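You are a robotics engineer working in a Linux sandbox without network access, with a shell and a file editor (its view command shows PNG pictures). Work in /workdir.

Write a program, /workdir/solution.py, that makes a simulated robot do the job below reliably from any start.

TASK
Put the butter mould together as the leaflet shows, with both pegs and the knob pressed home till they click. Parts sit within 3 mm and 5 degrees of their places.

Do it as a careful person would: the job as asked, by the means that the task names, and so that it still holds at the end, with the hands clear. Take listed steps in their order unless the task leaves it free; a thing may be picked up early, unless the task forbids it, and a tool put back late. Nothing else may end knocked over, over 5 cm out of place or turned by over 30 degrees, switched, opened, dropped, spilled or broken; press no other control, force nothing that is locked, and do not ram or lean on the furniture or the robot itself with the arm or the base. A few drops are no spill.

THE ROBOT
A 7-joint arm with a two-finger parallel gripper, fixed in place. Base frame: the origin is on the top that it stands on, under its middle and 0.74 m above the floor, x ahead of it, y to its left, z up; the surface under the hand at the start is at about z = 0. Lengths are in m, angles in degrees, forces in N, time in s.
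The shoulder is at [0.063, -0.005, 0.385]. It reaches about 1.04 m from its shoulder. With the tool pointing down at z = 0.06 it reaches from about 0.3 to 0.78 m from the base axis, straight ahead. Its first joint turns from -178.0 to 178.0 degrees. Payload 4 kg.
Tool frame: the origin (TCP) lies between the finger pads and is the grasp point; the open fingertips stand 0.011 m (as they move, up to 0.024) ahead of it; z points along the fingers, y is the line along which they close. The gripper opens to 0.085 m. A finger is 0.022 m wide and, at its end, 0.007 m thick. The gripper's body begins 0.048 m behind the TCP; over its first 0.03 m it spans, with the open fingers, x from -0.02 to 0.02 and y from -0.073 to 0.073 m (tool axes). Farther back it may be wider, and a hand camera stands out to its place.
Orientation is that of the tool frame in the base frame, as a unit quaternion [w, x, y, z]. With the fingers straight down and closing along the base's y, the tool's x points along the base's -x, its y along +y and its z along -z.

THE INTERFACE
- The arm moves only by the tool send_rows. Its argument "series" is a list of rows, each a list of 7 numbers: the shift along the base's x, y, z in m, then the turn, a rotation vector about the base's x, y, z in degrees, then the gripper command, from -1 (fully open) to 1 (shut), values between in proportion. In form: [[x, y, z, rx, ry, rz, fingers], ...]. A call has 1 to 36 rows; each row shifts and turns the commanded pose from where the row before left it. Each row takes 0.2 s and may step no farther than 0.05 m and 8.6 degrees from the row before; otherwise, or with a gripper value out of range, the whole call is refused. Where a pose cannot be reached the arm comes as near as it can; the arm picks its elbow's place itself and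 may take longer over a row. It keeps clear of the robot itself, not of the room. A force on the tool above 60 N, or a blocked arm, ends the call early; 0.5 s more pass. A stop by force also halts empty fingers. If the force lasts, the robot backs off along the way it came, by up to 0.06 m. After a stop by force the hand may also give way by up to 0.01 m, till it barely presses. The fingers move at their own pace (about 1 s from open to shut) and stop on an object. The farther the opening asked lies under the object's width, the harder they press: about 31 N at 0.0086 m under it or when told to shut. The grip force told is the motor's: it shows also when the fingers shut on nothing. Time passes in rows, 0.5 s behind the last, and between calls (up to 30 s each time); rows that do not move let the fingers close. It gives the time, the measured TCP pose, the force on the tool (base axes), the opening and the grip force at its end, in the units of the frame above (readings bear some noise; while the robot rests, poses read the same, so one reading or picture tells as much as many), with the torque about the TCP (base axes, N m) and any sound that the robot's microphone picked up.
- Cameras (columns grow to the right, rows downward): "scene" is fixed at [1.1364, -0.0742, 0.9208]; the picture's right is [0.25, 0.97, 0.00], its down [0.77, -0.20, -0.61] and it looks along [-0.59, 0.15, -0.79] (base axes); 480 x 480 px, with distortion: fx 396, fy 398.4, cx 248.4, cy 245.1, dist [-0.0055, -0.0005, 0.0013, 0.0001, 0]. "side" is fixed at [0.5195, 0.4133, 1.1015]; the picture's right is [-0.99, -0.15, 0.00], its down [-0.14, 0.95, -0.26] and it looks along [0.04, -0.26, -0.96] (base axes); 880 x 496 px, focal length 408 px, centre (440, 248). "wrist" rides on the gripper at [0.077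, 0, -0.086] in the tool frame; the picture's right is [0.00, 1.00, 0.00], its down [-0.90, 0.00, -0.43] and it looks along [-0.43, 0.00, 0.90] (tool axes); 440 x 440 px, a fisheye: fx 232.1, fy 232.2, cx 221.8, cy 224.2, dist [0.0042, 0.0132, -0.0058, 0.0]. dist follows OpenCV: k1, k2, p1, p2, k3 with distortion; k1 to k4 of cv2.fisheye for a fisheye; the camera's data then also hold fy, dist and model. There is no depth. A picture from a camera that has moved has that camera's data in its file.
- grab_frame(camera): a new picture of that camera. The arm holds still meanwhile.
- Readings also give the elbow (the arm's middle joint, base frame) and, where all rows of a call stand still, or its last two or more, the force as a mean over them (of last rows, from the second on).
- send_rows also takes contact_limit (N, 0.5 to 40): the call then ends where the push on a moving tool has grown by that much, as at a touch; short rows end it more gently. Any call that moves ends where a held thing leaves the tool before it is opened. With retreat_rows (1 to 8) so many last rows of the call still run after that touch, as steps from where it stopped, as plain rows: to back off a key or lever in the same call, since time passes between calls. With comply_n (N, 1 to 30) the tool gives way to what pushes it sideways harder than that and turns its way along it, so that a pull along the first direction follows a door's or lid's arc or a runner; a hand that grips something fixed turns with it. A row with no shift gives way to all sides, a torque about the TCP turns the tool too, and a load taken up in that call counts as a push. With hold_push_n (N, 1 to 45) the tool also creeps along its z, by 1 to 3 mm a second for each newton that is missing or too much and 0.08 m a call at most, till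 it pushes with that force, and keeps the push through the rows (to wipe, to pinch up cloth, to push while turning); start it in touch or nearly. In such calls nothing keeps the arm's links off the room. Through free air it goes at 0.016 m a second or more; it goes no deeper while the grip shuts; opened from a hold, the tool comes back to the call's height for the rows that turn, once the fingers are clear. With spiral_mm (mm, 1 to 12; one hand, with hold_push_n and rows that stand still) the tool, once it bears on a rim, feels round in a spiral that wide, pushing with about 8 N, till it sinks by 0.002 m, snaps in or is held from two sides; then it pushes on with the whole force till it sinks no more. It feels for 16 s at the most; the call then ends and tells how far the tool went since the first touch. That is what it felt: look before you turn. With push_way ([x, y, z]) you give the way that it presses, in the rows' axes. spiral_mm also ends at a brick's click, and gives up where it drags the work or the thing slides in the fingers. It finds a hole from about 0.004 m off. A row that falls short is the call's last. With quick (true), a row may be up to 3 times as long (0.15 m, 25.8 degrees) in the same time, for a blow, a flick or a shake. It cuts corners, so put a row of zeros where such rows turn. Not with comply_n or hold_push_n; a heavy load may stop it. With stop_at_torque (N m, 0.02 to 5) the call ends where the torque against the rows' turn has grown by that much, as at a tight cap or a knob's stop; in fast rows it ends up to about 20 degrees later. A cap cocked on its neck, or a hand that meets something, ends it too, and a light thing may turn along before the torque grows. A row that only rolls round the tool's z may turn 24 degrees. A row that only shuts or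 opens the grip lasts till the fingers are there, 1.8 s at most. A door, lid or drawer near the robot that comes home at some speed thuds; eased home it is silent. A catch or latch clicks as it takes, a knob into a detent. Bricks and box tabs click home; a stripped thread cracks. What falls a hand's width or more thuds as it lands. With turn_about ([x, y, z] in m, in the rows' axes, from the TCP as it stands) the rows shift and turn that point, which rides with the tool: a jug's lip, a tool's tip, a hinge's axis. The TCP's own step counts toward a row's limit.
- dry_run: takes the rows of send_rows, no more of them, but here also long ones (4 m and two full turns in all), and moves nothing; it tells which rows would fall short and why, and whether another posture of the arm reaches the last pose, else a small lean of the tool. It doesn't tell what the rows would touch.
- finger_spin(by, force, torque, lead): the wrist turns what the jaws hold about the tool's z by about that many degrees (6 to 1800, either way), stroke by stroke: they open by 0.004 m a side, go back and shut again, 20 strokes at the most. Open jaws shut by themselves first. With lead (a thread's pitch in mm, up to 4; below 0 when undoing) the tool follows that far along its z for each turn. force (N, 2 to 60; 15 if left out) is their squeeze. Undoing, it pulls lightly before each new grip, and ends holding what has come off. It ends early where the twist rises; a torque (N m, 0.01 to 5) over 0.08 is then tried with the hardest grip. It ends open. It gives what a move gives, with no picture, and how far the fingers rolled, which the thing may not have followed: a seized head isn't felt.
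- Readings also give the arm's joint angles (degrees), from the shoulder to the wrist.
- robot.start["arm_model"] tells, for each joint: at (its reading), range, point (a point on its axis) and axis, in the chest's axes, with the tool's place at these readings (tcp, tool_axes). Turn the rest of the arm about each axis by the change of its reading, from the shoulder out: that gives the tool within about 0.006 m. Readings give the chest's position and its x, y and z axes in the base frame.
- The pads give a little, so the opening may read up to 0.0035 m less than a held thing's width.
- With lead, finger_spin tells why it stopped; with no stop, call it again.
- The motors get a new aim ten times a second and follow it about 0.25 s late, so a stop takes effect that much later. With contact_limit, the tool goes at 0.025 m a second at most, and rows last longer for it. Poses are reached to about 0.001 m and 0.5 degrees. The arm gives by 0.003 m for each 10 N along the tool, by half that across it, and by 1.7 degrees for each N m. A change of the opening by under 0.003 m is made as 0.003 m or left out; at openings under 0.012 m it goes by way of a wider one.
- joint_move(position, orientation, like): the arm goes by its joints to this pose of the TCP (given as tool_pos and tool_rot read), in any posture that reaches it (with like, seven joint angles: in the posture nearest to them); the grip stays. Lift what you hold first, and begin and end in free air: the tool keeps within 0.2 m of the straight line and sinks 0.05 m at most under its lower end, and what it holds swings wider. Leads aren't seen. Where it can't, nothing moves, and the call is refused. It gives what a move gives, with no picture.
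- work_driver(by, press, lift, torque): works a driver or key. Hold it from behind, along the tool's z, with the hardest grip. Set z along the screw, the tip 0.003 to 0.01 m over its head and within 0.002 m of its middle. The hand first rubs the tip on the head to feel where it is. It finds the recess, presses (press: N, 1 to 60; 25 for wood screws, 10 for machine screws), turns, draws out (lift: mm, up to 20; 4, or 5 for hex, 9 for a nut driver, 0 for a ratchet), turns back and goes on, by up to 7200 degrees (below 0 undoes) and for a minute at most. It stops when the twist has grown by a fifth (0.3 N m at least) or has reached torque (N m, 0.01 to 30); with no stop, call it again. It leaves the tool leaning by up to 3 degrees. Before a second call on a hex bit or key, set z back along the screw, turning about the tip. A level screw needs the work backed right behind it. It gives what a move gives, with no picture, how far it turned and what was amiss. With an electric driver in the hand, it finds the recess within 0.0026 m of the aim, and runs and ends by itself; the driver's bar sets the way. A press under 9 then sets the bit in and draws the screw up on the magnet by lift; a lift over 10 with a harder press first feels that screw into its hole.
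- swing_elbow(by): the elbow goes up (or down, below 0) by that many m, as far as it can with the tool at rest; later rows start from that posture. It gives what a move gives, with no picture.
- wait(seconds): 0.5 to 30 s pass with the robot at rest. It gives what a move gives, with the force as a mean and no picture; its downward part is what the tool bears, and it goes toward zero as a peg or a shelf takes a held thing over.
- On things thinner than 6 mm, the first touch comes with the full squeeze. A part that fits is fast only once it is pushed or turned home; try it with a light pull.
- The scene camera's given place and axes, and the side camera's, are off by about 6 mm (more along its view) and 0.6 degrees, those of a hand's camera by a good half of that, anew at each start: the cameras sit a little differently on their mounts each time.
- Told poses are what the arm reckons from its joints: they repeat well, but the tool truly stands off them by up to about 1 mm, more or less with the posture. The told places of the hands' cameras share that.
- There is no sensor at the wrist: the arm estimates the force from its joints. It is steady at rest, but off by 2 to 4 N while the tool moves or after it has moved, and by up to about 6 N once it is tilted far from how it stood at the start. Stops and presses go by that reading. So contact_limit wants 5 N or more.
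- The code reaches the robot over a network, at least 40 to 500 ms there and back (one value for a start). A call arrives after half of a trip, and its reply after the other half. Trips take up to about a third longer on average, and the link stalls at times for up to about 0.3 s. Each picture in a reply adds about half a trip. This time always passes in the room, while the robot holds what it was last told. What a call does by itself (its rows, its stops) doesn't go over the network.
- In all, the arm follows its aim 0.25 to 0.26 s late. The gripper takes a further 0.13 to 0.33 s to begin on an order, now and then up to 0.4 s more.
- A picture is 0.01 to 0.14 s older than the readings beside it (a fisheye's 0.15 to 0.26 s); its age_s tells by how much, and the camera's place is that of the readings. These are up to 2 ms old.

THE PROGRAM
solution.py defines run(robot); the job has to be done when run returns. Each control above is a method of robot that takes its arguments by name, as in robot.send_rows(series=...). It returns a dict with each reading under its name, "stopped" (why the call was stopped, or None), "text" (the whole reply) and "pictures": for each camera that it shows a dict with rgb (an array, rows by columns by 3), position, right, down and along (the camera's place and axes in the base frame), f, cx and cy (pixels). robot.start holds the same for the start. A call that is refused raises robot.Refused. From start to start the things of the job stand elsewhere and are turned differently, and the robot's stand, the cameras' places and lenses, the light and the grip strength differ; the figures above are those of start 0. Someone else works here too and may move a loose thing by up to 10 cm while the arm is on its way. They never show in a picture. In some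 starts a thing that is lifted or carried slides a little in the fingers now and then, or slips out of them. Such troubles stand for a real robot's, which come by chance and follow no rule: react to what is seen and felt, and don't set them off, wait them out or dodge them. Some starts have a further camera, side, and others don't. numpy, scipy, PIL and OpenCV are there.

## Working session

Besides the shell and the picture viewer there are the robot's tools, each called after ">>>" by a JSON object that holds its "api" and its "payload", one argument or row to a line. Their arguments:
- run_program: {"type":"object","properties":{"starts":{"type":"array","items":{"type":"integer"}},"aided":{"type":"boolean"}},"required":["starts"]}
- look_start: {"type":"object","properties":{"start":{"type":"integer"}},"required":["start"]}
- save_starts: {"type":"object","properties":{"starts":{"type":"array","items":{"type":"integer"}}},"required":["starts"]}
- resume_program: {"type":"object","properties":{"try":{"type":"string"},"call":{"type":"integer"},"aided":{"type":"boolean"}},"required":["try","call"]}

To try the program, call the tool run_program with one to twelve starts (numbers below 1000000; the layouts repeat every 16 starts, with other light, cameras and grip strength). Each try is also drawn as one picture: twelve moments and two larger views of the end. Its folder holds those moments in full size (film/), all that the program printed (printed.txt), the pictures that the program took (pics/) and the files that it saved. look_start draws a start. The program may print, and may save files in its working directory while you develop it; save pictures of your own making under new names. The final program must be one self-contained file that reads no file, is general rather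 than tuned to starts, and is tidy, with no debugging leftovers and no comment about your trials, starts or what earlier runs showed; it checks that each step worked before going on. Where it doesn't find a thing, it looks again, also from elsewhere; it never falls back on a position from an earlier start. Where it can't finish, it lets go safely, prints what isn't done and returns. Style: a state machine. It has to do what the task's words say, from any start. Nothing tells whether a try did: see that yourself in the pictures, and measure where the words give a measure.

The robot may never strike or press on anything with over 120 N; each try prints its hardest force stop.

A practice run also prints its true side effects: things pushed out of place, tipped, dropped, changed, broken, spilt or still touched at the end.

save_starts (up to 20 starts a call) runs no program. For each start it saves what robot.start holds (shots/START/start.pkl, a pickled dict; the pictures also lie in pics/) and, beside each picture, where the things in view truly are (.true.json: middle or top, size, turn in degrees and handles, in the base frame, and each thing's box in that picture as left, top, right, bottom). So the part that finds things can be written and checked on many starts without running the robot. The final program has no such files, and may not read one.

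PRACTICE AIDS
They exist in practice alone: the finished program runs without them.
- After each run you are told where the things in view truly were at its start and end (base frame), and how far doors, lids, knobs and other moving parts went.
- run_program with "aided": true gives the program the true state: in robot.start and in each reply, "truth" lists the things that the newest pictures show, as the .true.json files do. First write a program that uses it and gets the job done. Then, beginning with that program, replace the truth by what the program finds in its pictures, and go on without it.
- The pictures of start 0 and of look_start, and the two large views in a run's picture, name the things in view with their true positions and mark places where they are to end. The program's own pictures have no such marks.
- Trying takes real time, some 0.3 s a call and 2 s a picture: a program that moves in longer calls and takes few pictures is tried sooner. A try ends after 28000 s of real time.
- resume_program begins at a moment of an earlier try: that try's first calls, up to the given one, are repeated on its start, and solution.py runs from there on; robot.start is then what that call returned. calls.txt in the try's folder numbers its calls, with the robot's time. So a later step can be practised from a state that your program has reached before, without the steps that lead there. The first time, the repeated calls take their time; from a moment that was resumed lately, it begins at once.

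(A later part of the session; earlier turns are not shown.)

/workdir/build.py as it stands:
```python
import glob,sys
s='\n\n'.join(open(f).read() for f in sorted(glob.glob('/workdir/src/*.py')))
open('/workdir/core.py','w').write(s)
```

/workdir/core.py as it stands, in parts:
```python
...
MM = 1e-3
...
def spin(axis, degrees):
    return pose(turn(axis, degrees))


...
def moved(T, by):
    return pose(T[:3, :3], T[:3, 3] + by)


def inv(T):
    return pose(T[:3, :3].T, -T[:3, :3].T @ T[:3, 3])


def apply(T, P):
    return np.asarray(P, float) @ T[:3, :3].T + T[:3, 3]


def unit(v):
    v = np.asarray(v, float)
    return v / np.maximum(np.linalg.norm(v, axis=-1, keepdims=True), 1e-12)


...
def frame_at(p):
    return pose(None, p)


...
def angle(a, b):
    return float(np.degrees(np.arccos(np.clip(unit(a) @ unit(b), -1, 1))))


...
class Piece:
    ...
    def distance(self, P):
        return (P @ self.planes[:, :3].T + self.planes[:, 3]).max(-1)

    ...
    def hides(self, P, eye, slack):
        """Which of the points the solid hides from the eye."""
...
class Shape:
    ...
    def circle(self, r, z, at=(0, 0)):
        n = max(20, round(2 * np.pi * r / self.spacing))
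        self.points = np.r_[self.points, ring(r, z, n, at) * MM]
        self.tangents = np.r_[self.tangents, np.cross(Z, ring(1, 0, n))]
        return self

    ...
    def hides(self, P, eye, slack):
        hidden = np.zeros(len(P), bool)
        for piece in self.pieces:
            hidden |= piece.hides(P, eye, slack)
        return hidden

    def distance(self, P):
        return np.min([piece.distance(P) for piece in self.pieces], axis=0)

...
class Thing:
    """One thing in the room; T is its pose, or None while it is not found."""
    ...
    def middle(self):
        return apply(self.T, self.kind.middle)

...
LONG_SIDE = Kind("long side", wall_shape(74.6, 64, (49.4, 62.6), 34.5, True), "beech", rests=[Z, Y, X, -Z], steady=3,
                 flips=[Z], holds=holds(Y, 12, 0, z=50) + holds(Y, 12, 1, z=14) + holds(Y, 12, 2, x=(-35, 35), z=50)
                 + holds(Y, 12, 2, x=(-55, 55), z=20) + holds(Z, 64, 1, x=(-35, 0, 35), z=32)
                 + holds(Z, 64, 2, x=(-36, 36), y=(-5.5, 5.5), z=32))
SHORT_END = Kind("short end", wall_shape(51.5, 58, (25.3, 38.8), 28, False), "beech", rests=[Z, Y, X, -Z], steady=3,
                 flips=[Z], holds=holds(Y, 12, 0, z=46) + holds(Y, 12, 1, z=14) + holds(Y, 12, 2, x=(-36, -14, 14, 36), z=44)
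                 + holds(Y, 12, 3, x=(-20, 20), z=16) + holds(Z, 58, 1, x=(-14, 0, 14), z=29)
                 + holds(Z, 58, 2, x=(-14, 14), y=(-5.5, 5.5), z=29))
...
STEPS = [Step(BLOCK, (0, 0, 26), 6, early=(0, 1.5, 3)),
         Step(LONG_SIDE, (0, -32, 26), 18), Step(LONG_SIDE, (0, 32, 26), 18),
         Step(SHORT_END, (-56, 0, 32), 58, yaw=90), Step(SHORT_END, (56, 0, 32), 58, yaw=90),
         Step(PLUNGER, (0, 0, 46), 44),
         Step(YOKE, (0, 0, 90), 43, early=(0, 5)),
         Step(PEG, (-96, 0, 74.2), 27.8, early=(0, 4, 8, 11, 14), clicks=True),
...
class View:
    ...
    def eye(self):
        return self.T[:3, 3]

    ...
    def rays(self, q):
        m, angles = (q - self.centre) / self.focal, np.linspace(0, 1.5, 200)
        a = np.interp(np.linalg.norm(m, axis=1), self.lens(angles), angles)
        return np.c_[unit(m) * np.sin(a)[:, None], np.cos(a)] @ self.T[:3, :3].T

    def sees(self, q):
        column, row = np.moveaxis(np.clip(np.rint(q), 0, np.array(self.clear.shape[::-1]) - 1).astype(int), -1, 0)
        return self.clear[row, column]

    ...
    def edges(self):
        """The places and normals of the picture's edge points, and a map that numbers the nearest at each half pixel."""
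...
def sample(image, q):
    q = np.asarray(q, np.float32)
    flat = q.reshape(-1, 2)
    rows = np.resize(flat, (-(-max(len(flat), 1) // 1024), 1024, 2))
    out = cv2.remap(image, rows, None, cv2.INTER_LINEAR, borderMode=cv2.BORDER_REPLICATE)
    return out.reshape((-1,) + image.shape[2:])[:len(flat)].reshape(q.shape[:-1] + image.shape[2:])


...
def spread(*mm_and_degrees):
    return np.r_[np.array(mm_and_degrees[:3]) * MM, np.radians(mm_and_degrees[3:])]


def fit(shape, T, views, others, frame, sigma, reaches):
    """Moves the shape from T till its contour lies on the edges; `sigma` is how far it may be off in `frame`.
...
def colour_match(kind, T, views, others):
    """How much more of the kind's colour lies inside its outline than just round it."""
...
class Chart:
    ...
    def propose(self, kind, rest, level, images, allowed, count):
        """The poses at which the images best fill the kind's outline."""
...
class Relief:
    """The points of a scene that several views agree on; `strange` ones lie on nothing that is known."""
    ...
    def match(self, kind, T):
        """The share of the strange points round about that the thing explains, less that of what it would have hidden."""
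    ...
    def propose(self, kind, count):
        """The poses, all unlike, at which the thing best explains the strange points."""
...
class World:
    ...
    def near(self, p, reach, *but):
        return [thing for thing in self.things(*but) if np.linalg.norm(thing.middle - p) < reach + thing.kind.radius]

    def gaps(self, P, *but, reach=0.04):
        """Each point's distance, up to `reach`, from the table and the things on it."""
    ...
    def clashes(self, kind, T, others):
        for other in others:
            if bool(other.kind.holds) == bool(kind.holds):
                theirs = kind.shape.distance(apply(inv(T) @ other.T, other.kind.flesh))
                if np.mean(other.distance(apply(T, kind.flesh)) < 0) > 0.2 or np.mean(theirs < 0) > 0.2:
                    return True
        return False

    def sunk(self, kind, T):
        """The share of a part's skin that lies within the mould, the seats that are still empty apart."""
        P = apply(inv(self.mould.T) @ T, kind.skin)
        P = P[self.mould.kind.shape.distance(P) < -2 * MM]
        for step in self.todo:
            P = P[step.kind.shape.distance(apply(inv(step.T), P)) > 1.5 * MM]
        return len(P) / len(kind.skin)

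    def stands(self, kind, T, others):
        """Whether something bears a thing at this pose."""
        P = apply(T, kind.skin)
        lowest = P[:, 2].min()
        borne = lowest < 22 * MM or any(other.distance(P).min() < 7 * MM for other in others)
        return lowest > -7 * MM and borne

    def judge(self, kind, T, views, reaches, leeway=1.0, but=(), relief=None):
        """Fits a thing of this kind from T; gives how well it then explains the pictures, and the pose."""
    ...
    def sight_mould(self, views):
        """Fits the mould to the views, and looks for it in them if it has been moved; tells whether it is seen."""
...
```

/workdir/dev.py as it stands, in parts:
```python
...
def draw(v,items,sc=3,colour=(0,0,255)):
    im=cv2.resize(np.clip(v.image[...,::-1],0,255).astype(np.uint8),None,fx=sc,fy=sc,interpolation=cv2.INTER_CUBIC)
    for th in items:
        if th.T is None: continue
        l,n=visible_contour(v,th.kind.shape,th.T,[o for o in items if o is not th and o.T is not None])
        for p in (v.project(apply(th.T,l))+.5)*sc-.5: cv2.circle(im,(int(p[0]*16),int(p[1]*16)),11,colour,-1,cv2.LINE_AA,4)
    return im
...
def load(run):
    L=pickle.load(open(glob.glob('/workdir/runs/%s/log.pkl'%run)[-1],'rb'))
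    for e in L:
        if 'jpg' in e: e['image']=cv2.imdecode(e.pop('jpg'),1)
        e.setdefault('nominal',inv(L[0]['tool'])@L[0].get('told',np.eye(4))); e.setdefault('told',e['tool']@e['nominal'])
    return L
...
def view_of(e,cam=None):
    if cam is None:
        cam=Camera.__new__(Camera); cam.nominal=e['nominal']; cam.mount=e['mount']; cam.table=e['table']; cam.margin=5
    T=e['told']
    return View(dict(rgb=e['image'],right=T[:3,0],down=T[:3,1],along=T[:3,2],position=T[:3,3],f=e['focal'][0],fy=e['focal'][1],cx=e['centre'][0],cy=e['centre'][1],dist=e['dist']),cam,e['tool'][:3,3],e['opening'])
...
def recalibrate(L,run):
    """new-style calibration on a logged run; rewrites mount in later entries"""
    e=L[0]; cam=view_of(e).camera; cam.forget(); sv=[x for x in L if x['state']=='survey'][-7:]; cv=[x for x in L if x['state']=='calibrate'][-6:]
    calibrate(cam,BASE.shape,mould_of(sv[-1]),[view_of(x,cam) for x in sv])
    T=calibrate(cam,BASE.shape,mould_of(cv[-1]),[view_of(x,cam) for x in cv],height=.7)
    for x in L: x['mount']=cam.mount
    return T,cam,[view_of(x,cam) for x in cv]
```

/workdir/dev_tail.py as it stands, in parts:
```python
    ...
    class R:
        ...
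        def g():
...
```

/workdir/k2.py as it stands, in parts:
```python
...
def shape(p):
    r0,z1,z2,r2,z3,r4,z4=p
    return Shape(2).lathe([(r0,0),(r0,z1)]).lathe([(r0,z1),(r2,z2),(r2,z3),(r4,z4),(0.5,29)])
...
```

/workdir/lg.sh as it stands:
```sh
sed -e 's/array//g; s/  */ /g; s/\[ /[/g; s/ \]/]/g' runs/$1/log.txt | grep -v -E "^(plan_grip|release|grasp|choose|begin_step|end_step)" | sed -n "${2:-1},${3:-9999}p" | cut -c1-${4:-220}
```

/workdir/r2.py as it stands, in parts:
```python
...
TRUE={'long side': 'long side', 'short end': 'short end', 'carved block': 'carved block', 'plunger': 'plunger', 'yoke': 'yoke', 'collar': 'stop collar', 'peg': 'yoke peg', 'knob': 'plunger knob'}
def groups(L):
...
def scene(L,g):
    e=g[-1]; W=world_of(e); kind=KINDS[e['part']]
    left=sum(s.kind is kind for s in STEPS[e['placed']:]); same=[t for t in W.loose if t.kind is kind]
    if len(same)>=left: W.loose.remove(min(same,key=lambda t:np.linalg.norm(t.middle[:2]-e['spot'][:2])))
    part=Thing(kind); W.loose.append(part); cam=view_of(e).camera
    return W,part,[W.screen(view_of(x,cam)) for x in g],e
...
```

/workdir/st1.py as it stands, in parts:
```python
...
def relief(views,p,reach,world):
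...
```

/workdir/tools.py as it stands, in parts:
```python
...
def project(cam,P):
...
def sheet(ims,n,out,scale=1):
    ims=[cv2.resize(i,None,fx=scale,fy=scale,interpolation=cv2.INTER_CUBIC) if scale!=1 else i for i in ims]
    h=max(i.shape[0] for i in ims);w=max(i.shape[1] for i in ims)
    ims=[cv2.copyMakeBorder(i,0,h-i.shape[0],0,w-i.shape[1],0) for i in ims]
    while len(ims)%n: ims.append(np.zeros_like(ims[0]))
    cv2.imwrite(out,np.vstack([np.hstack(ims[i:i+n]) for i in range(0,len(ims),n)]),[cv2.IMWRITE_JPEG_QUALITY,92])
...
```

```bash
cd /workdir; sh lg.sh 020_start37 1 9999 230 | grep -A22 "^drag" | head -30; echo; sh lg.sh 020_start37 1 9999 230 | grep -E "recog|^inspect|FORCED"; echo; sh lg.sh 020_start38 1 9999 230 | grep -E "recog|^inspect|FORCED"
```

```text
drag short end t364.7 pic 52
 send 1 {} t385 z134.2 off [-0.2 0. 0.2] F [0.1 0.1 2.] w0.0 
 send 12 {'contact_limit': 5} t389 z91.4 off [0.3 0.4 12.4] F [-1.1 1.1 2.1] w0.0 STOP row 7: touch 
 send 4 {'hold_push_n': 7} t390 z91.4 off [-4.8 4. 0.] F [2.5 -2.6 5.8] w0.0 
 send 4 {'hold_push_n': 7} t392 z91.7 off [-6.6 7.7 0.3] F [1.9 -3.2 7.3] w0.0 
 send 4 {'hold_push_n': 7} t393 z91.6 off [-7.3 6.6 -0.1] F [3. -2.2 5.7] w0.0 
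 send 4 {'hold_push_n': 7} t395 z91.7 off [-6.8 6.9 0.1] F [3.1 -4.6 6.4] w0.0 
 send 4 {'hold_push_n': 7} t396 z91.4 off [-7.9 8.7 -0.3] F [1.3 -2.7 9.] w0.0 
 send 4 {'hold_push_n': 7} t398 z91.5 off [-6.5 5.6 0.1] F [3.4 -3.5 7.6] w0.0 
 send 4 {'hold_push_n': 7} t399 z91.6 off [-7.2 7.5 0.1] F [2. -4.1 7.5] w0.0 
 send 4 {'hold_push_n': 7} t401 z91.6 off [-8.1 7.7 0.] F [0.8 -2.5 6.9] w0.0 
 send 4 {'hold_push_n': 7} t402 z93.4 off [-7.4 8. 1.8] F [-0.4 -3.5 7.6] w0.0 
 send 8 {} t405 z147.1 off [-2.4 1.9 -6.3] F [-1.1 0.1 -0.8] w0.0 
inspect short end t406.9 pic 52
 recog 1.69 spot [729. -30. 20.] 6 views (([728., -57., 19.]), 'on mould', ([-209., -37., 19.]), 'up', ([-0.14, -0.99, -0.])) TRUE-est [0.3 0. 0.3] tilt 90/90.0 yaw 136.0/135.9
 cpu 21.0
assess short end t421.2 pic 58
 in_place False 163.4 mm 115.2 deg TRUE-est [135.5 -81.5 -41.9] tilt 90/0.0 yaw 136.0/-134.8
 plan 61.1 direct False w58 open 68 tilt 8 tcp [14. 18. 29.]
 cpu 13.1
approach short end t421.2 pic 58
 send 1 {} t466 z38.8 off [0.4 -0.1 0.5] F [-1. 0.5 1.4] w58.0 
lift short end t466.5 pic 59

FORCED DROP align
inspect long side t269.3 pic 36
 recog 1.17 spot [530. 41. 55.] 6 views (([531., 41., 58.]), 'on mould', ([-1., 32., 58.]), 'up', ([0., -0., 1.])) TRUE-est [0.1 -0.1 0.5] tilt 0/0.2 yaw 135.0/135.3
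FORCED DROP carry
inspect short end t350.7 pic 47
 recog 1.57 spot [789. -82. 20.] 5 views (([791., -93., 37.]), 'on mould', ([-280., -56., 37.]), 'up', ([0. , 0.26, 0.97])) TRUE-est [0.5 0.1 -0.1] tilt 15/14.8 yaw 135.0/-44.9
inspect short end t406.9 pic 52
 recog 1.69 spot [729. -30. 20.] 6 views (([728., -57., 19.]), 'on mould', ([-209., -37., 19.]), 'up', ([-0.14, -0.99, -0.])) TRUE-est [0.3 0. 0.3] tilt 90/90.0 yaw 136.0/135.9
FORCED DROP mid
inspect plunger t744.6 pic 89
 recog 1.67 spot [511. 114. 55.] 6 views (([325., 14., 17.]), 'on mould', ([127., 196., 17.]), 'up', ([0.02, -0.96, -0.27])) TRUE-est [-0.7 1. -0.6] tilt 105/105.7 yaw -122.0/-122.0
inspect plunger t763.3 pic 95
 recog 1.50 spot [325. 14. 20.] 6 views (([324., 14., 16.]), 'on mould', ([128., 196., 16.]), 'up', ([0.02, -0.96, -0.27])) TRUE-est [-0.4 0.7 -0.3] tilt 105/105.6 yaw -122.0/-121.9
FORCED DROP align
inspect peg t1288.5 pic 146
 recog 0.60 spot [485. 132. 55.] 6 views (([529., 338., 7.]), 'on mould', ([209., -179., 7.]), 'up', ([-0.85, -0. , 0.53])) TRUE-est [-46.5 -208.4 108.6] tilt 8/58.0 yaw 90.0/166.4
inspect peg t1353.8 pic 159
 recog 0.00 spot [529. 338. 20.] 6 views None [(([622., -4., 97.]), 1), (([483., 130., 116.]), 8)]
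inspect peg t1430.7 pic 172
 recog 0.23 spot [579. -21. 55.] 6 views None [(([622., -4., 97.]), 1), (([483., 130., 116.]), 8)]

FORCED DROP align
inspect long side t267.2 pic 36
 recog 1.11 spot [514. 41. 55.] 6 views (([514., 41., 58.]), 'on mould', ([0., 32., 58.]), 'up', ([-0., 0., 1.])) TRUE-est [0. -0.5 0.3] tilt 0/0.2 yaw 138.0/-41.9
FORCED DROP align
inspect short end t425.9 pic 56
 recog 1.16 spot [493. 102. 55.] 6 views (([494., 101., 61.]), 'on mould', ([56., 0., 61.]), 'up', ([0., 0., 1.])) TRUE-est [0.4 -0.4 -0.] tilt 0/0.1 yaw 48.0/-131.9
FORCED DROP low
inspect plunger t511.8 pic 67
 recog 0.14 spot [535. 64. 55.] 6 views None [(([534., 64., 90.]), 0)]
inspect plunger t573.7 pic 80
 recog 0.49 spot [603. 21. 55.] 6 views None [(([534., 64., 90.]), 0)]
inspect plunger t655.1 pic 93
 recog 0.20 spot [492. 132. 55.] 6 views None [(([534., 64., 90.]), 0)]
```

```bash
cd /workdir && ls -la --time-style=full-iso runs/019_start37/film.png runs/020_start3[78]/state00.pkl runs/020_start3[78]/film.png | cut -c30-; python - <<'E'
from dev import *
import tools
ims=[]
for run,ns in (('020_start38',(67,69,71)),('020_start37',(146,148,150))):
    L=load(run)
    for n in ns:
        e=L[n]; v=view_of(e); q=v.project(np.r_[e['spot'][:2],.1]).astype(int); im=cv2.resize(np.ascontiguousarray(e['image'][...,::-1]),None,fx=3,fy=3,interpolation=cv2.INTER_CUBIC)
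        x,y=np.clip(q*3-270,0,1320-540); ims.append(im[y:y+540,x:x+540])
tools.sheet(ims,3,'/workdir/v/a.jpg',1)
E
```

```text
758 1970-01-01 00:00:00.000000000 +0000 runs/019_start37/film.png
193 1970-01-01 00:00:00.000000000 +0000 runs/020_start37/film.png
589 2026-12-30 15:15:17.553146109 +0000 runs/020_start37/state00.pkl
590 1970-01-01 00:00:00.000000000 +0000 runs/020_start38/film.png
549 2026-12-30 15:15:21.839149192 +0000 runs/020_start38/state00.pkl
```

View /workdir/v/a.jpg

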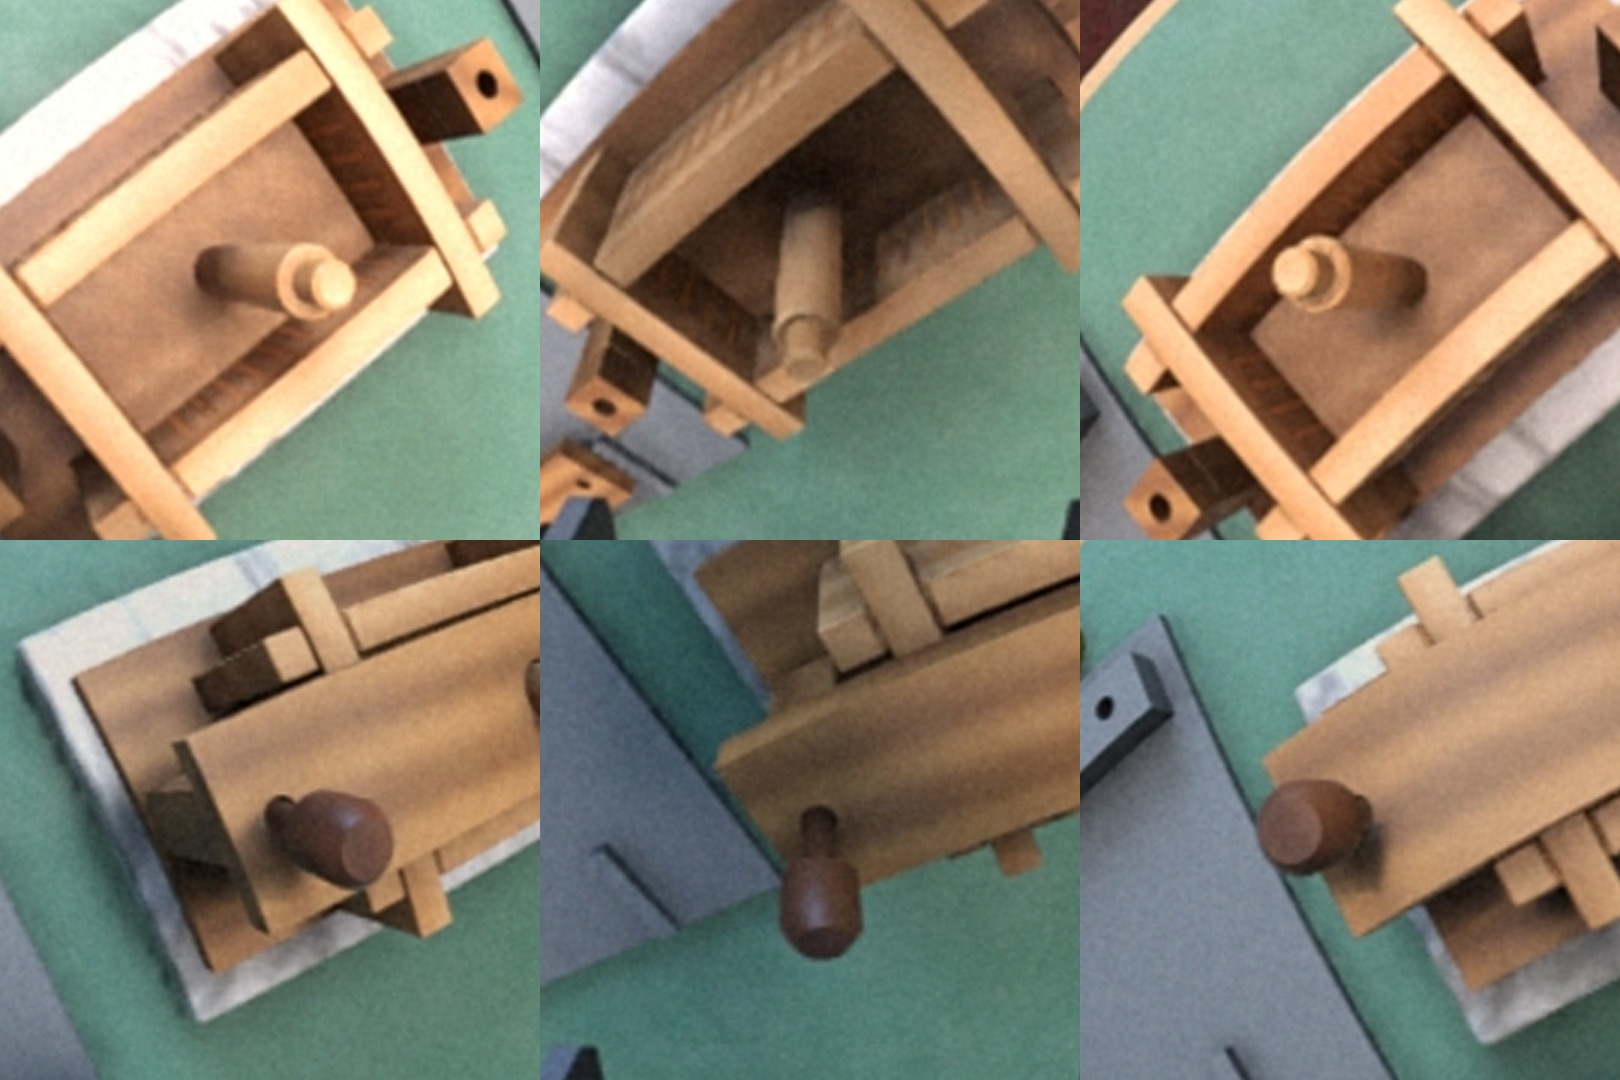

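```bash
cd /workdir && ls -l --time-style=+%H:%M runs/020_start37/*.pkl | awk '{printf "%s ", $6}'; echo; cat > r4.py <<'E'
from r2 import *
import core
run,n=sys.argv[1],int(sys.argv[2]); L=load(run); G={g[0]['n']:g for g in groups(L)}
W,part,V,e=scene(L,G[n]); spot=e['spot'][:2]; by=np.linalg.norm(spot-W.mould.middle[:2])<.12; spot=np.r_[spot,.055 if by else .02]; kind=part.kind
print(W.sight_mould(V)); relief=Relief(V,spot,.16,lambda P:W.gaps(P,part,reach=.01))
tr=min([t for t in e['truth'] if t['name']==TRUE[kind.name]],key=lambda t:np.linalg.norm(t['centre']-spot)); c=np.array(tr['centre']); print(c,tr['tilt'],'strange',len(relief.strange),'near',(np.linalg.norm(relief.strange-c,axis=1)<kind.radius).sum())
gs=[W.mould.T@s.T for s in W.todo if s.kind is kind]; gs+=[moved(gs[0],c-apply(gs[0],kind.middle))]
ps=relief.propose(kind,24); res=[]
for k,T in enumerate(gs+ps):
    s,U=W.judge(kind,T,V,(8, 7, 6, 5, 4, 3, 2.5, 2.5),but=[part],relief=relief); oth=W.near(apply(U,kind.middle),kind.radius+.08,part)
    sup=fit(kind.shape,U,V,oth,U,spread(.1,.1,.1,.1,.1,.1),(2.5,))[1]
    res.append((k-len(gs),s,'sup %.2f match %.2f col %.2f sunk %.2f clash %d stands %d'%(sup,relief.match(kind,U),colour_match(kind,U,V,oth),W.sunk(kind,U),W.clashes(kind,U,oth),W.stands(kind,U,oth)),((apply(U,kind.middle)-c)*1e3).round(1),round(angle(U[:3,2],Z))))
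for r in res[:len(gs)]+sorted(res[len(gs):],key=lambda r:-r[1])[:3]+sorted(res[len(gs):],key=lambda r:np.linalg.norm(r[3]))[:2]: print('  #%d %.2f'%r[:2],*r[2:])
ims=[]
for v in V[::2]:
    im=draw(v,[],3)
    for p in (v.project(relief.strange)+.5)*3: cv2.circle(im,(int(p[0]),int(p[1])),2,(255,0,0),-1)
    x,y=np.clip(v.project(c).astype(int)*3-270,0,780); ims.append(im[y:y+540,x:x+540])
tools.sheet(ims,3,'/workdir/v/%s.jpg'%sys.argv[3],1)
E
(python r4.py 020_start38 67 a > v/a.txt & python r4.py 020_start37 146 b > v/b.txt; wait); cat v/a.txt v/b.txt; python -c "
import cv2,numpy as np; cv2.imwrite('v/a.jpg',np.vstack([cv2.imread('v/a.jpg'),cv2.imread('v/b.jpg')]))"
```

```text
15:50 15:15 15:16 15:18 15:20 15:28 15:30 15:37 15:39 15:42 
True
[0.53 0.06 0.09] 0 strange 6 near 0
  #-2 0.17 sup 0.57 match -0.41 col 0.01 sunk 0.00 clash 0 stands 1 [0.4 0.4 0.2] 0
  #-1 0.17 sup 0.57 match -0.41 col 0.01 sunk 0.00 clash 0 stands 1 [0.4 0.4 0.2] 0
  #0 0.00 sup 0.09 match 0.01 col -0.01 sunk 0.00 clash 0 stands 0 [-143.6  218.9  -97.9] 52
  #1 0.00 sup 0.08 match -0.11 col -0.03 sunk 0.00 clash 0 stands 0 [ -88.3  268.8 -124.4] 114
  #2 0.00 sup 0.04 match -0.01 col -0.04 sunk 0.00 clash 0 stands 0 [-78.8 282.4 -60.2] 45
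  #6 0.00 sup 0.04 match -0.10 col -0.01 sunk 0.00 clash 0 stands 0 [-28.8 220.8 -69.1] 97
  #10 0.00 sup 0.04 match -0.16 col -0.05 sunk 0.00 clash 0 stands 0 [-40.6 224.1 -73.4] 91
True
[0.48 0.13 0.12] 8 strange 20 near 1
  #-2 -0.50 sup 0.13 match -0.15 col 0.25 sunk 0.15 clash 0 stands 1 [ -3.1   0.5 -15.4] 10
  #-1 0.92 sup 0.54 match 0.06 col 0.61 sunk 0.00 clash 0 stands 1 [-0.6 -0.6  0.6] 8
  #2 0.60 sup 0.24 match 0.34 col 0.03 sunk 0.00 clash 0 stands 1 [  46.5  208.4 -108.6] 58
  #3 0.58 sup 0.24 match 0.34 col 0.00 sunk 0.00 clash 0 stands 1 [ 43.8 216.5 -91.1] 139
  #11 0.58 sup 0.35 match 0.22 col 0.03 sunk 0.00 clash 0 stands 1 [ 37.3 204.1 -94.9] 129
  #11 0.58 sup 0.35 match 0.22 col 0.03 sunk 0.00 clash 0 stands 1 [ 37.3 204.1 -94.9] 129
  #10 0.54 sup 0.23 match 0.30 col 0.02 sunk 0.00 clash 0 stands 1 [ 47.1 204.  -91.8] 132
```

View /workdir/v/a.jpg

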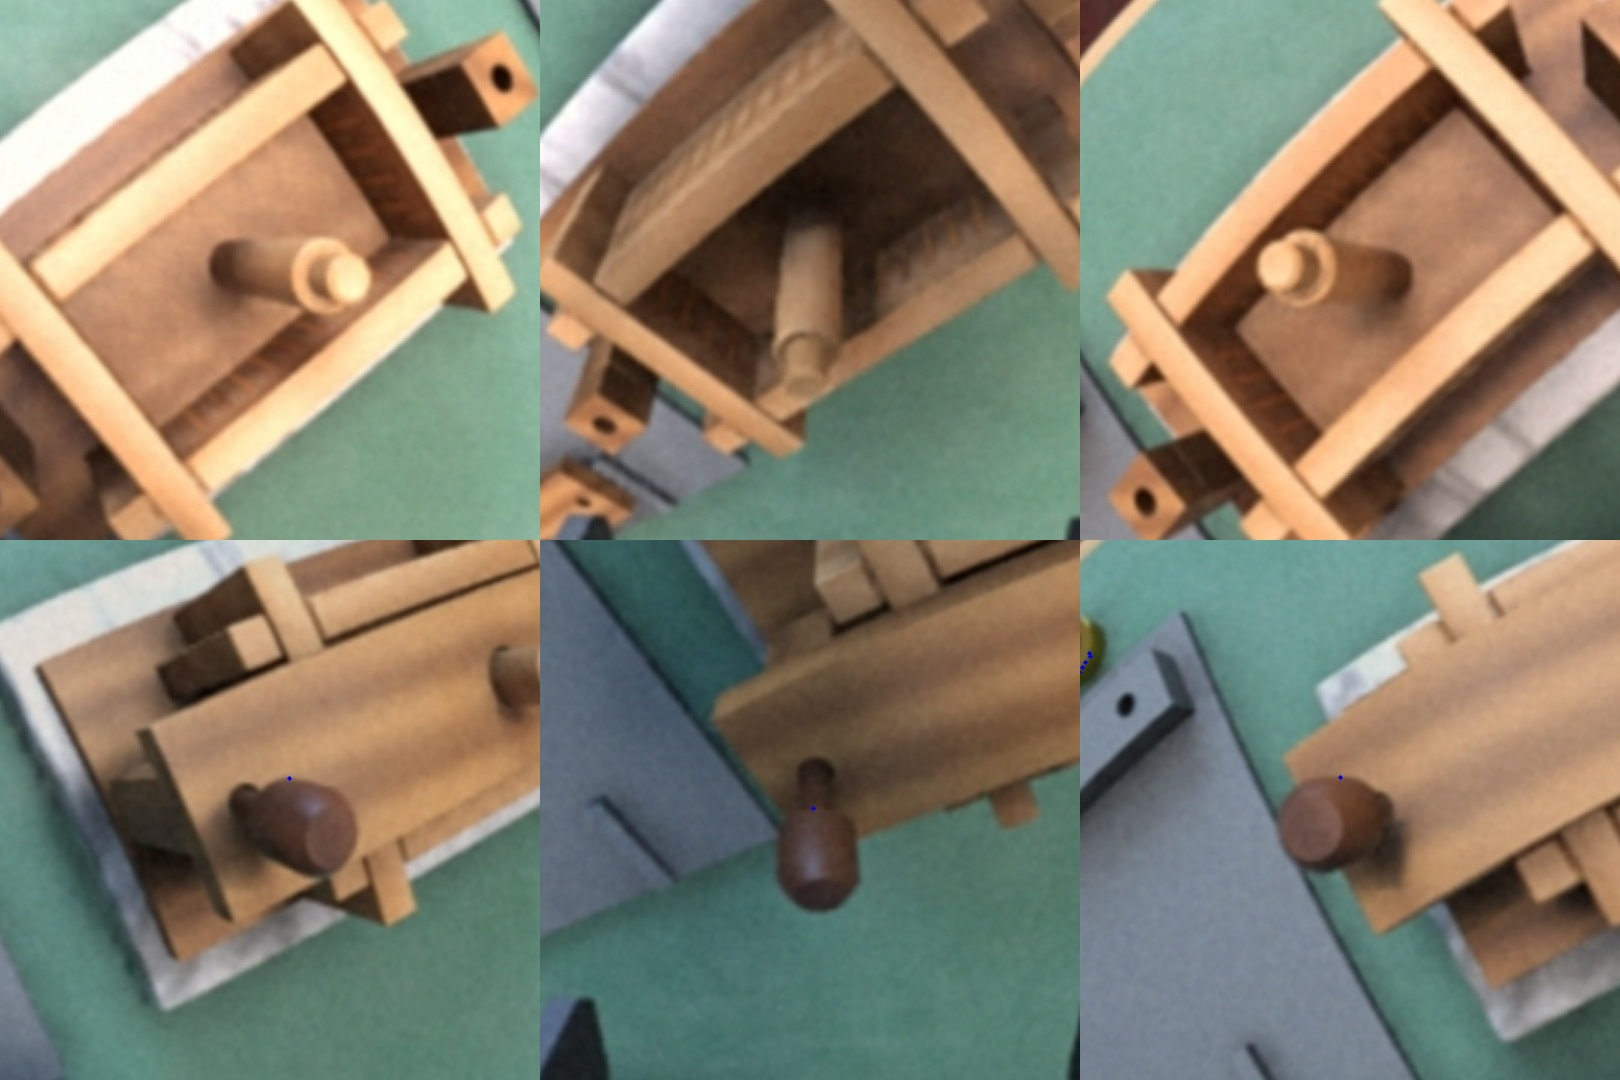

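```bash
cd /workdir && cat > b0.py <<'E'
"""builds the benchmark of recorded ring-view scenes: v/scenes.pkl"""
from r2 import *
try: out=pickle.load(open('v/scenes.pkl','rb'))
except Exception: out={}
for arg in sys.argv[1:]:
    run,_,sel=arg.partition(':'); L=load(run); M=None
    if run<'019': M=recalibrate(L,run)[0]; M[2,3]=0
    for g in groups(L):
        n=g[0]['n']
        if sel and str(n) not in sel.split(','): continue
        W,part,V,e=scene(L,g); kind=part.kind
        if M is not None: e['things']=[(a,M if a in('base','mould') else T) for a,T in e['things']]; W.mould.T=M
        if run=='018_start36' and n>80:
            e['things']=e['things']+[('long side',out[run,77]['T'])]+([('short end',out[run,117]['T'])] if n>140 else []); W.loose+=[Thing(LONG_SIDE,out[run,77]['T'])]+([Thing(SHORT_END,out[run,117]['T'])] if n>140 else [])
        built=[apply(W.mould.T@STEPS[i].T,kind.middle) for i in e['built'] if STEPS[i].kind is kind]
        known=built+[t.middle for t in W.loose if t.kind is kind and t.T is not None]
        tr=[t for t in e['truth'] if t['name']==TRUE[kind.name] and all(np.linalg.norm(p-t['centre'])>.012 for p in known)]
        tr=min(tr,key=lambda t:np.linalg.norm(t['centre'][:2]-e['spot'][:2])) if tr else None; T=None
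        if tr:
            c=np.array(tr['centre']); R=Relief(V,c,kind.radius+.02,lambda P:W.gaps(P,part,reach=.01)); G=W.mould.T@W.todo[0].T
            cands=[moved(U,c-apply(U,kind.middle)) for U in [G]+R.propose(kind,8)+[spin(Z,tr['yaw']+a)@r for r in kind.rests for a in (0,90,180,270)]]
            fits=[fit(kind.shape,U,V,W.near(c,.2,part),frame_at(c),spread(1,1,1,6,6,6),(8,6,5,4,3,2.5,2.5)) for U in cands]
            T,s=max(fits,key=lambda f:f[1]-100*np.linalg.norm(apply(f[0],kind.middle)-c))
            print(run,n,kind.name,'%.2f'%s,((apply(T,kind.middle)-c)*1e3).round(1),tr['tilt'],round(angle(T[:3,2],Z)),'off spot %.0f'%(1e3*np.linalg.norm(c[:2]-e['spot'][:2])),flush=True)
        else: print(run,n,kind.name,'absent')
        for x in g: x['jpg']=cv2.imencode('.png',x.pop('image'))[1]
        out[run,n]=dict(g=g,T=T)
pickle.dump(out,open('v/scenes.pkl','wb'))
E
cat >> r2.py <<'E'
def bench():
    S=pickle.load(open('v/scenes.pkl','rb'))
    for key,s in S.items():
        def get(s=s):
            for x in s['g']:
                if 'jpg' in x: x['image']=cv2.imdecode(x.pop('jpg'),1)
            return scene(None,s['g'])
        yield key,s['T'],get
E
sed -i "s/left=sum(s.kind is kind for s in STEPS\[e\['placed'\]:\])/left=sum(s.kind is kind for s in STEPS[e['placed']:])+sum(i not in e['built'] and STEPS[i].kind is kind and 'KEEP' in e for i in range(e['placed']))/" r2.py
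time python b0.py 018_start35:18,36,49,67,101,195,213 018_start36:18,36,47,56,77,88,117,157,190 020_start37 020_start38
```

```text
018_start35 18 carved block 0.57 [ 0.1 -0.4  0.2] 14 15 off spot 56
018_start35 36 long side 0.50 [ 0.5 -0.7 -0. ] 0 0 off spot 1
018_start35 49 long side 0.52 [-0.4 -0.2  0. ] 0 180 off spot 80
018_start35 67 long side 0.60 [-0.5 -0.7  0.4] 70 70 off spot 2
018_start35 101 short end 0.58 [-0.6 -0.  -0.4] 0 0 off spot 8
018_start35 195 short end 0.61 [0.4 0.2 0.9] 17 17 off spot 1
018_start35 213 short end 0.60 [0.5 0.1 1.4] 86 86 off spot 3
018_start36 18 carved block 0.58 [ 0.5 -0.4 -0.1] 0 0 off spot 7
018_start36 36 long side 0.59 [ 0.2  0.2 -0.1] 0 0 off spot 1
018_start36 47 long side 0.60 [-0.2 -0.   0. ] 0 0 off spot 1
018_start36 56 long side 0.57 [-0.5 -0.2  0. ] 55 54 off spot 50
018_start36 77 long side 0.48 [ 0.8 -0.3  0.5] 55 54 off spot 24
018_start36 88 short end 0.68 [-0.3 -0.4  0.1] 88 88 off spot 0
018_start36 117 short end 0.38 [ 0.7 -0.  -0.1] 41 41 off spot 32
018_start36 157 plunger 0.51 [-0.2 -0.4  0.6] 28 28 off spot 16
018_start36 190 yoke 0.75 [ 0.2 -0.2  0.9] 27 153 off spot 56
020_start37 36 long side 0.58 [-0.1  0.1 -0.5] 0 0 off spot 1
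020_start37 47 short end 0.60 [-0.5 -0.1  0.1] 15 15 off spot 12
020_start37 52 short end 0.56 [-0.3 -0.  -0.3] 90 90 off spot 27
020_start37 89 plunger 0.48 [ 0.3 -1.1  0.2] 105 106 off spot 1
020_start37 95 plunger 0.44 [-0.3 -0.3  0.4] 105 104 off spot 1
020_start37 146 peg 0.55 [-0.7 -0.7  0.5] 8 7 off spot 2
020_start37 159 peg 0.46 [ 0.3 -0.2  0. ] 8 3 off spot 214
020_start37 172 peg 0.69 [-1.4  0.3  0.1] 8 7 off spot 179
020_start38 36 long side 0.55 [-0.   0.5 -0.3] 0 0 off spot 1
020_start38 56 short end 0.63 [-0.4  0.4  0. ] 0 0 off spot 1
020_start38 67 plunger 0.57 [0.4 0.4 0.3] 0 0 off spot 1
020_start38 80 plunger 0.55 [0.2 0.5 0.2] 0 1 off spot 81
020_start38 93 plunger 0.48 [ 0.5  0.1 -0.1] 0 0 off spot 80
real	4m16.250s
user	4m19.331s
sys	0m1.739s
```

```bash
cd /workdir && cat > b1.py <<'E'
from r2 import *
import core
def make(gain,firm,bright,thr,gapw):
    def agreement(view, q, normal, P, other):
        middle = P[:, P.shape[1] // 2]
        def carried(step):
            ray = view.rays(q + step)
            return other.project(view.eye + ray * (middle[:, 2:] - view.eye[2]) / ray[:, 2:]) - other.project(middle)
        along, across = unit(carried(normal[:, ::-1] * (1, -1))), carried(normal)
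        theirs, facing, nearest = other.edges
        u = other.project(P)
        k = nearest[tuple(np.clip(np.rint(2 * u), 0, np.array(nearest.shape[::-1]) - 1).astype(int).T[::-1])].T
        off = u - theirs[k]
        gap = np.abs((off * facing[k]).sum(2)) + np.maximum(np.linalg.norm(off, axis=2) - 1.2, 0)
        like = np.exp(-0.5 * (gap / gapw) ** 2 - 0.5 * ((facing[k] * along[:, None]).sum(2) / 0.3) ** 2)
        i, j = np.nonzero(like > 0.03)
        sides = []
        for side in (-2.2, 2.2):
            ratio = np.log((sample(other.image, u[i, j] + side * across[i]) + 12) / (sample(view.image, q + side * normal)[i] + 12))
            sides.append(np.exp(-0.5 * (ratio.mean(1) / bright) ** 2 - 1.5 * ratio.var(1) / 0.08 ** 2))
        like[i, j] *= 0.25 + 0.5 * np.maximum(*sides) + 0.25 * np.minimum(*sides)
        return like * other.sees(u), other.sees(u)
    def triangulate(view, views, p, reach, gaps):
        q, normal = (array[::2] for array in view.edges[:2])
        ray = view.rays(q)
        near = (np.linalg.norm(np.cross(ray, p - view.eye), axis=1) < reach) & (ray[:, 2] < -0.4)
        q, normal, ray = q[near], normal[near], ray[near]
        drops = 1 / np.linspace(1 / (view.eye[2] + 4 * MM), 1 / max(view.eye[2] - 0.17, 0.1), 140)
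        P = view.eye - ray[:, None] * (drops / ray[:, 2:])[..., None]
        A=np.array([agreement(view, q, normal, P, other) for other in views if other is not view],float)
        if gain: score=np.sort(A[:,0],axis=0)[-gain:].mean(0)*.8
        else:
            votes, voters = A.sum(0); score = votes / np.maximum(voters, max(len(views) - 2, 2))
        peak = (score == ndimage.maximum_filter1d(score, 9, axis=1)) & (score > 0.2)
        merit = np.zeros(score.shape)
        if peak.any():
            gap = gaps(P[peak]); merit[peak] = score[peak] + 0.2 * (np.abs(gap) < 2.5 * MM) - (gap < -2.5 * MM)
        second, best = np.sort(merit, axis=1)[:, -2:].T; k=np.arange(len(P)), merit.argmax(1)
        return P[k][(best > np.maximum(thr, second + 0.1)) & (score[k]>firm)]
    return triangulate
VAR=eval(sys.argv[2]); 
for key,T,get in bench():
    if '%s:%d'%(key[0][-2:],key[1]) not in sys.argv[1].split(','): continue
    W,part,V,e=get(); kind=part.kind; c=apply(T,kind.middle); row=[]
    for var in VAR:
        core.triangulate=make(*var); R=Relief(V,c,.1,lambda P:W.gaps(P,part,reach=.01)); back=inv(T); loc=apply(back,R.strange); on=(np.abs(kind.shape.distance(loc))<2*MM).sum()
        ag=sum(kind.shape.hides(apply(back,cl),apply(back,eye),1.5*MM).sum() for eye,cl in R.sights)/3
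        row.append('%3d/%3d/%2d %5.2f'%(on,len(loc)-on,ag,R.match(kind,T)))
    print(key[0][-2:],'%3d'%key[1],'%-12s'%kind.name,' | '.join(row),flush=True)
E
V='[(0,0,.2,.45,.8),(0,.45,.2,.45,.8),(0,.45,.5,.45,.8),(0,.45,.5,.45,1.1),(3,.5,.5,.5,.8),(3,.55,.5,.55,1.1)]'
(timeout 500 python b1.py 35:36,36:18,36:117,36:157,35:101 $V > v/a.txt & timeout 500 python b1.py 37:146,38:67,38:80,38:56,37:95 $V > v/b.txt; wait); cat v/a.txt v/b.txt
```

```text
35  36 long side     51/ 19/11  0.37 |  51/ 19/ 2  0.48 |  78/ 30/ 4  0.52 |  97/ 49/ 5  0.50 |  73/ 31/ 7  0.46 |  62/ 30/ 5  0.44
35 101 short end     61/ 89/ 2  0.36 |  61/ 89/ 2  0.37 |  87/124/ 2  0.39 |  97/147/ 2  0.39 |  92/153/ 2  0.41 |  87/125/ 3  0.44
36  18 carved block 315/ 22/ 3  0.88 | 315/ 22/ 0  0.90 | 345/ 40/ 4  0.87 | 366/ 59/ 8  0.84 | 331/ 56/ 9  0.83 | 323/ 54/ 6  0.84
36 117 short end     38/ 24/21  0.19 |  38/ 24/ 8  0.38 |  65/ 51/20  0.33 |  80/ 80/30  0.28 |  67/ 44/18  0.36 |  53/ 44/15  0.32
36 157 plunger       46/ 11/11  0.38 |  46/ 11/ 1  0.55 |  63/ 18/ 5  0.56 |  74/ 33/ 8  0.52 |  74/ 27/ 7  0.54 |  64/ 16/ 3  0.58
37  95 plunger      121/ 42/ 9  0.56 | 121/ 42/ 4  0.59 | 150/ 57/ 9  0.58 | 152/ 73/13  0.53 | 161/ 76/13  0.54 | 148/ 74/12  0.53
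37 146 peg            1/  3/ 0  0.03 |   1/  3/ 0  0.10 |   6/ 11/ 0  0.36 |   6/ 19/ 0  0.36 |   4/ 23/ 1  0.21 |   0/ 19/ 1 -0.10
38  56 short end     38/  6/ 4  0.51 |  38/  6/ 1  0.59 |  43/ 16/ 2  0.56 |  51/ 34/ 5  0.50 |  44/ 19/ 2  0.57 |  29/ 15/ 3  0.43
38  67 plunger        0/  0/22 -0.44 |   0/  0/ 0  0.00 |   5/  8/ 0  0.12 |   8/ 19/ 3  0.11 |   7/ 10/ 3  0.08 |   6/  7/ 2  0.09
38  80 plunger       11/ 10/14 -0.06 |  11/ 10/ 0  0.24 |  15/ 20/ 0  0.28 |  22/ 28/ 4  0.28 |  16/ 26/ 3  0.22 |  12/ 18/ 1  0.22
```

```bash
cd /workdir && ls && wc -l src/*.py dev_tail.py && cat mk.sh ed.py
```

```text
b0.py
b1.py
build.py
c1.py
c2.py
c3.py
c4.py
c5.py
c6.py
core.py
d2.py
d3.py
d4.py
dev.py
dev_tail.py
drop.py
e1.py
e2.py
e3.py
e4.py
e5.py
e6.py
ed.py
exp1.py
explib.py
k1.py
k2.py
k3.py
k4.py
k5.py
k6.py
k7.py
k8.py
lg.sh
m1.py
meas.py
meas2.py
meas3.py
mk.sh
mount0.pkl
ov.py
p1.py
p2.py
p3.py
p4.py
pics
r1.py
r2.py
r3.py
r4.py
rt3.sh
runs
s1.py
s2.py
shots
solution.py
src
src_old1
src_old2
src_old3
st1.py
start0
t1.py
t10.py
t11.py
t12.py
t13.py
t2.py
t3.py
t4.py
t5.py
t6.py
t7.py
t8.py
t9.py
tools.py
v
   261 src/10_geom.py
   191 src/20_parts.py
   385 src/30_vision.py
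   104 src/32_relief.py
   251 src/35_world.py
   141 src/40_arm.py
   251 src/45_plan.py
   519 src/50_job.py
   143 dev_tail.py
  2246 total
cd /workdir; python build.py; cat core.py dev_tail.py > solution.py
if [ -n "$1" ]; then python - "$1" "$2" <<'P'
import sys,pickle
b=open('/workdir/runs/%s/state%02d.pkl'%(sys.argv[1],int(sys.argv[2])),'rb').read()
open('/workdir/solution.py','a').write('_RESUME = %r\n'%b)
t=pickle.loads(b)['time']
print('call',[l for l in open('/workdir/runs/%s/calls.txt'%sys.argv[1]) if float(l.split()[1])<=t+0.051][-2:])
P
fi
python -c "import ast;ast.parse(open('/workdir/solution.py').read())"
def edit(f,*pairs):
    s=open(f).read()
    for a,b in pairs:
        assert a in s,(f,a)
        s=s.replace(a,b)
    open(f,'w').write(s)
def cut(f,a,b,new):
    s=open(f).read(); i=s.index(a); j=s.index(b,i); open(f,'w').write(s[:i]+new+s[j:])
```

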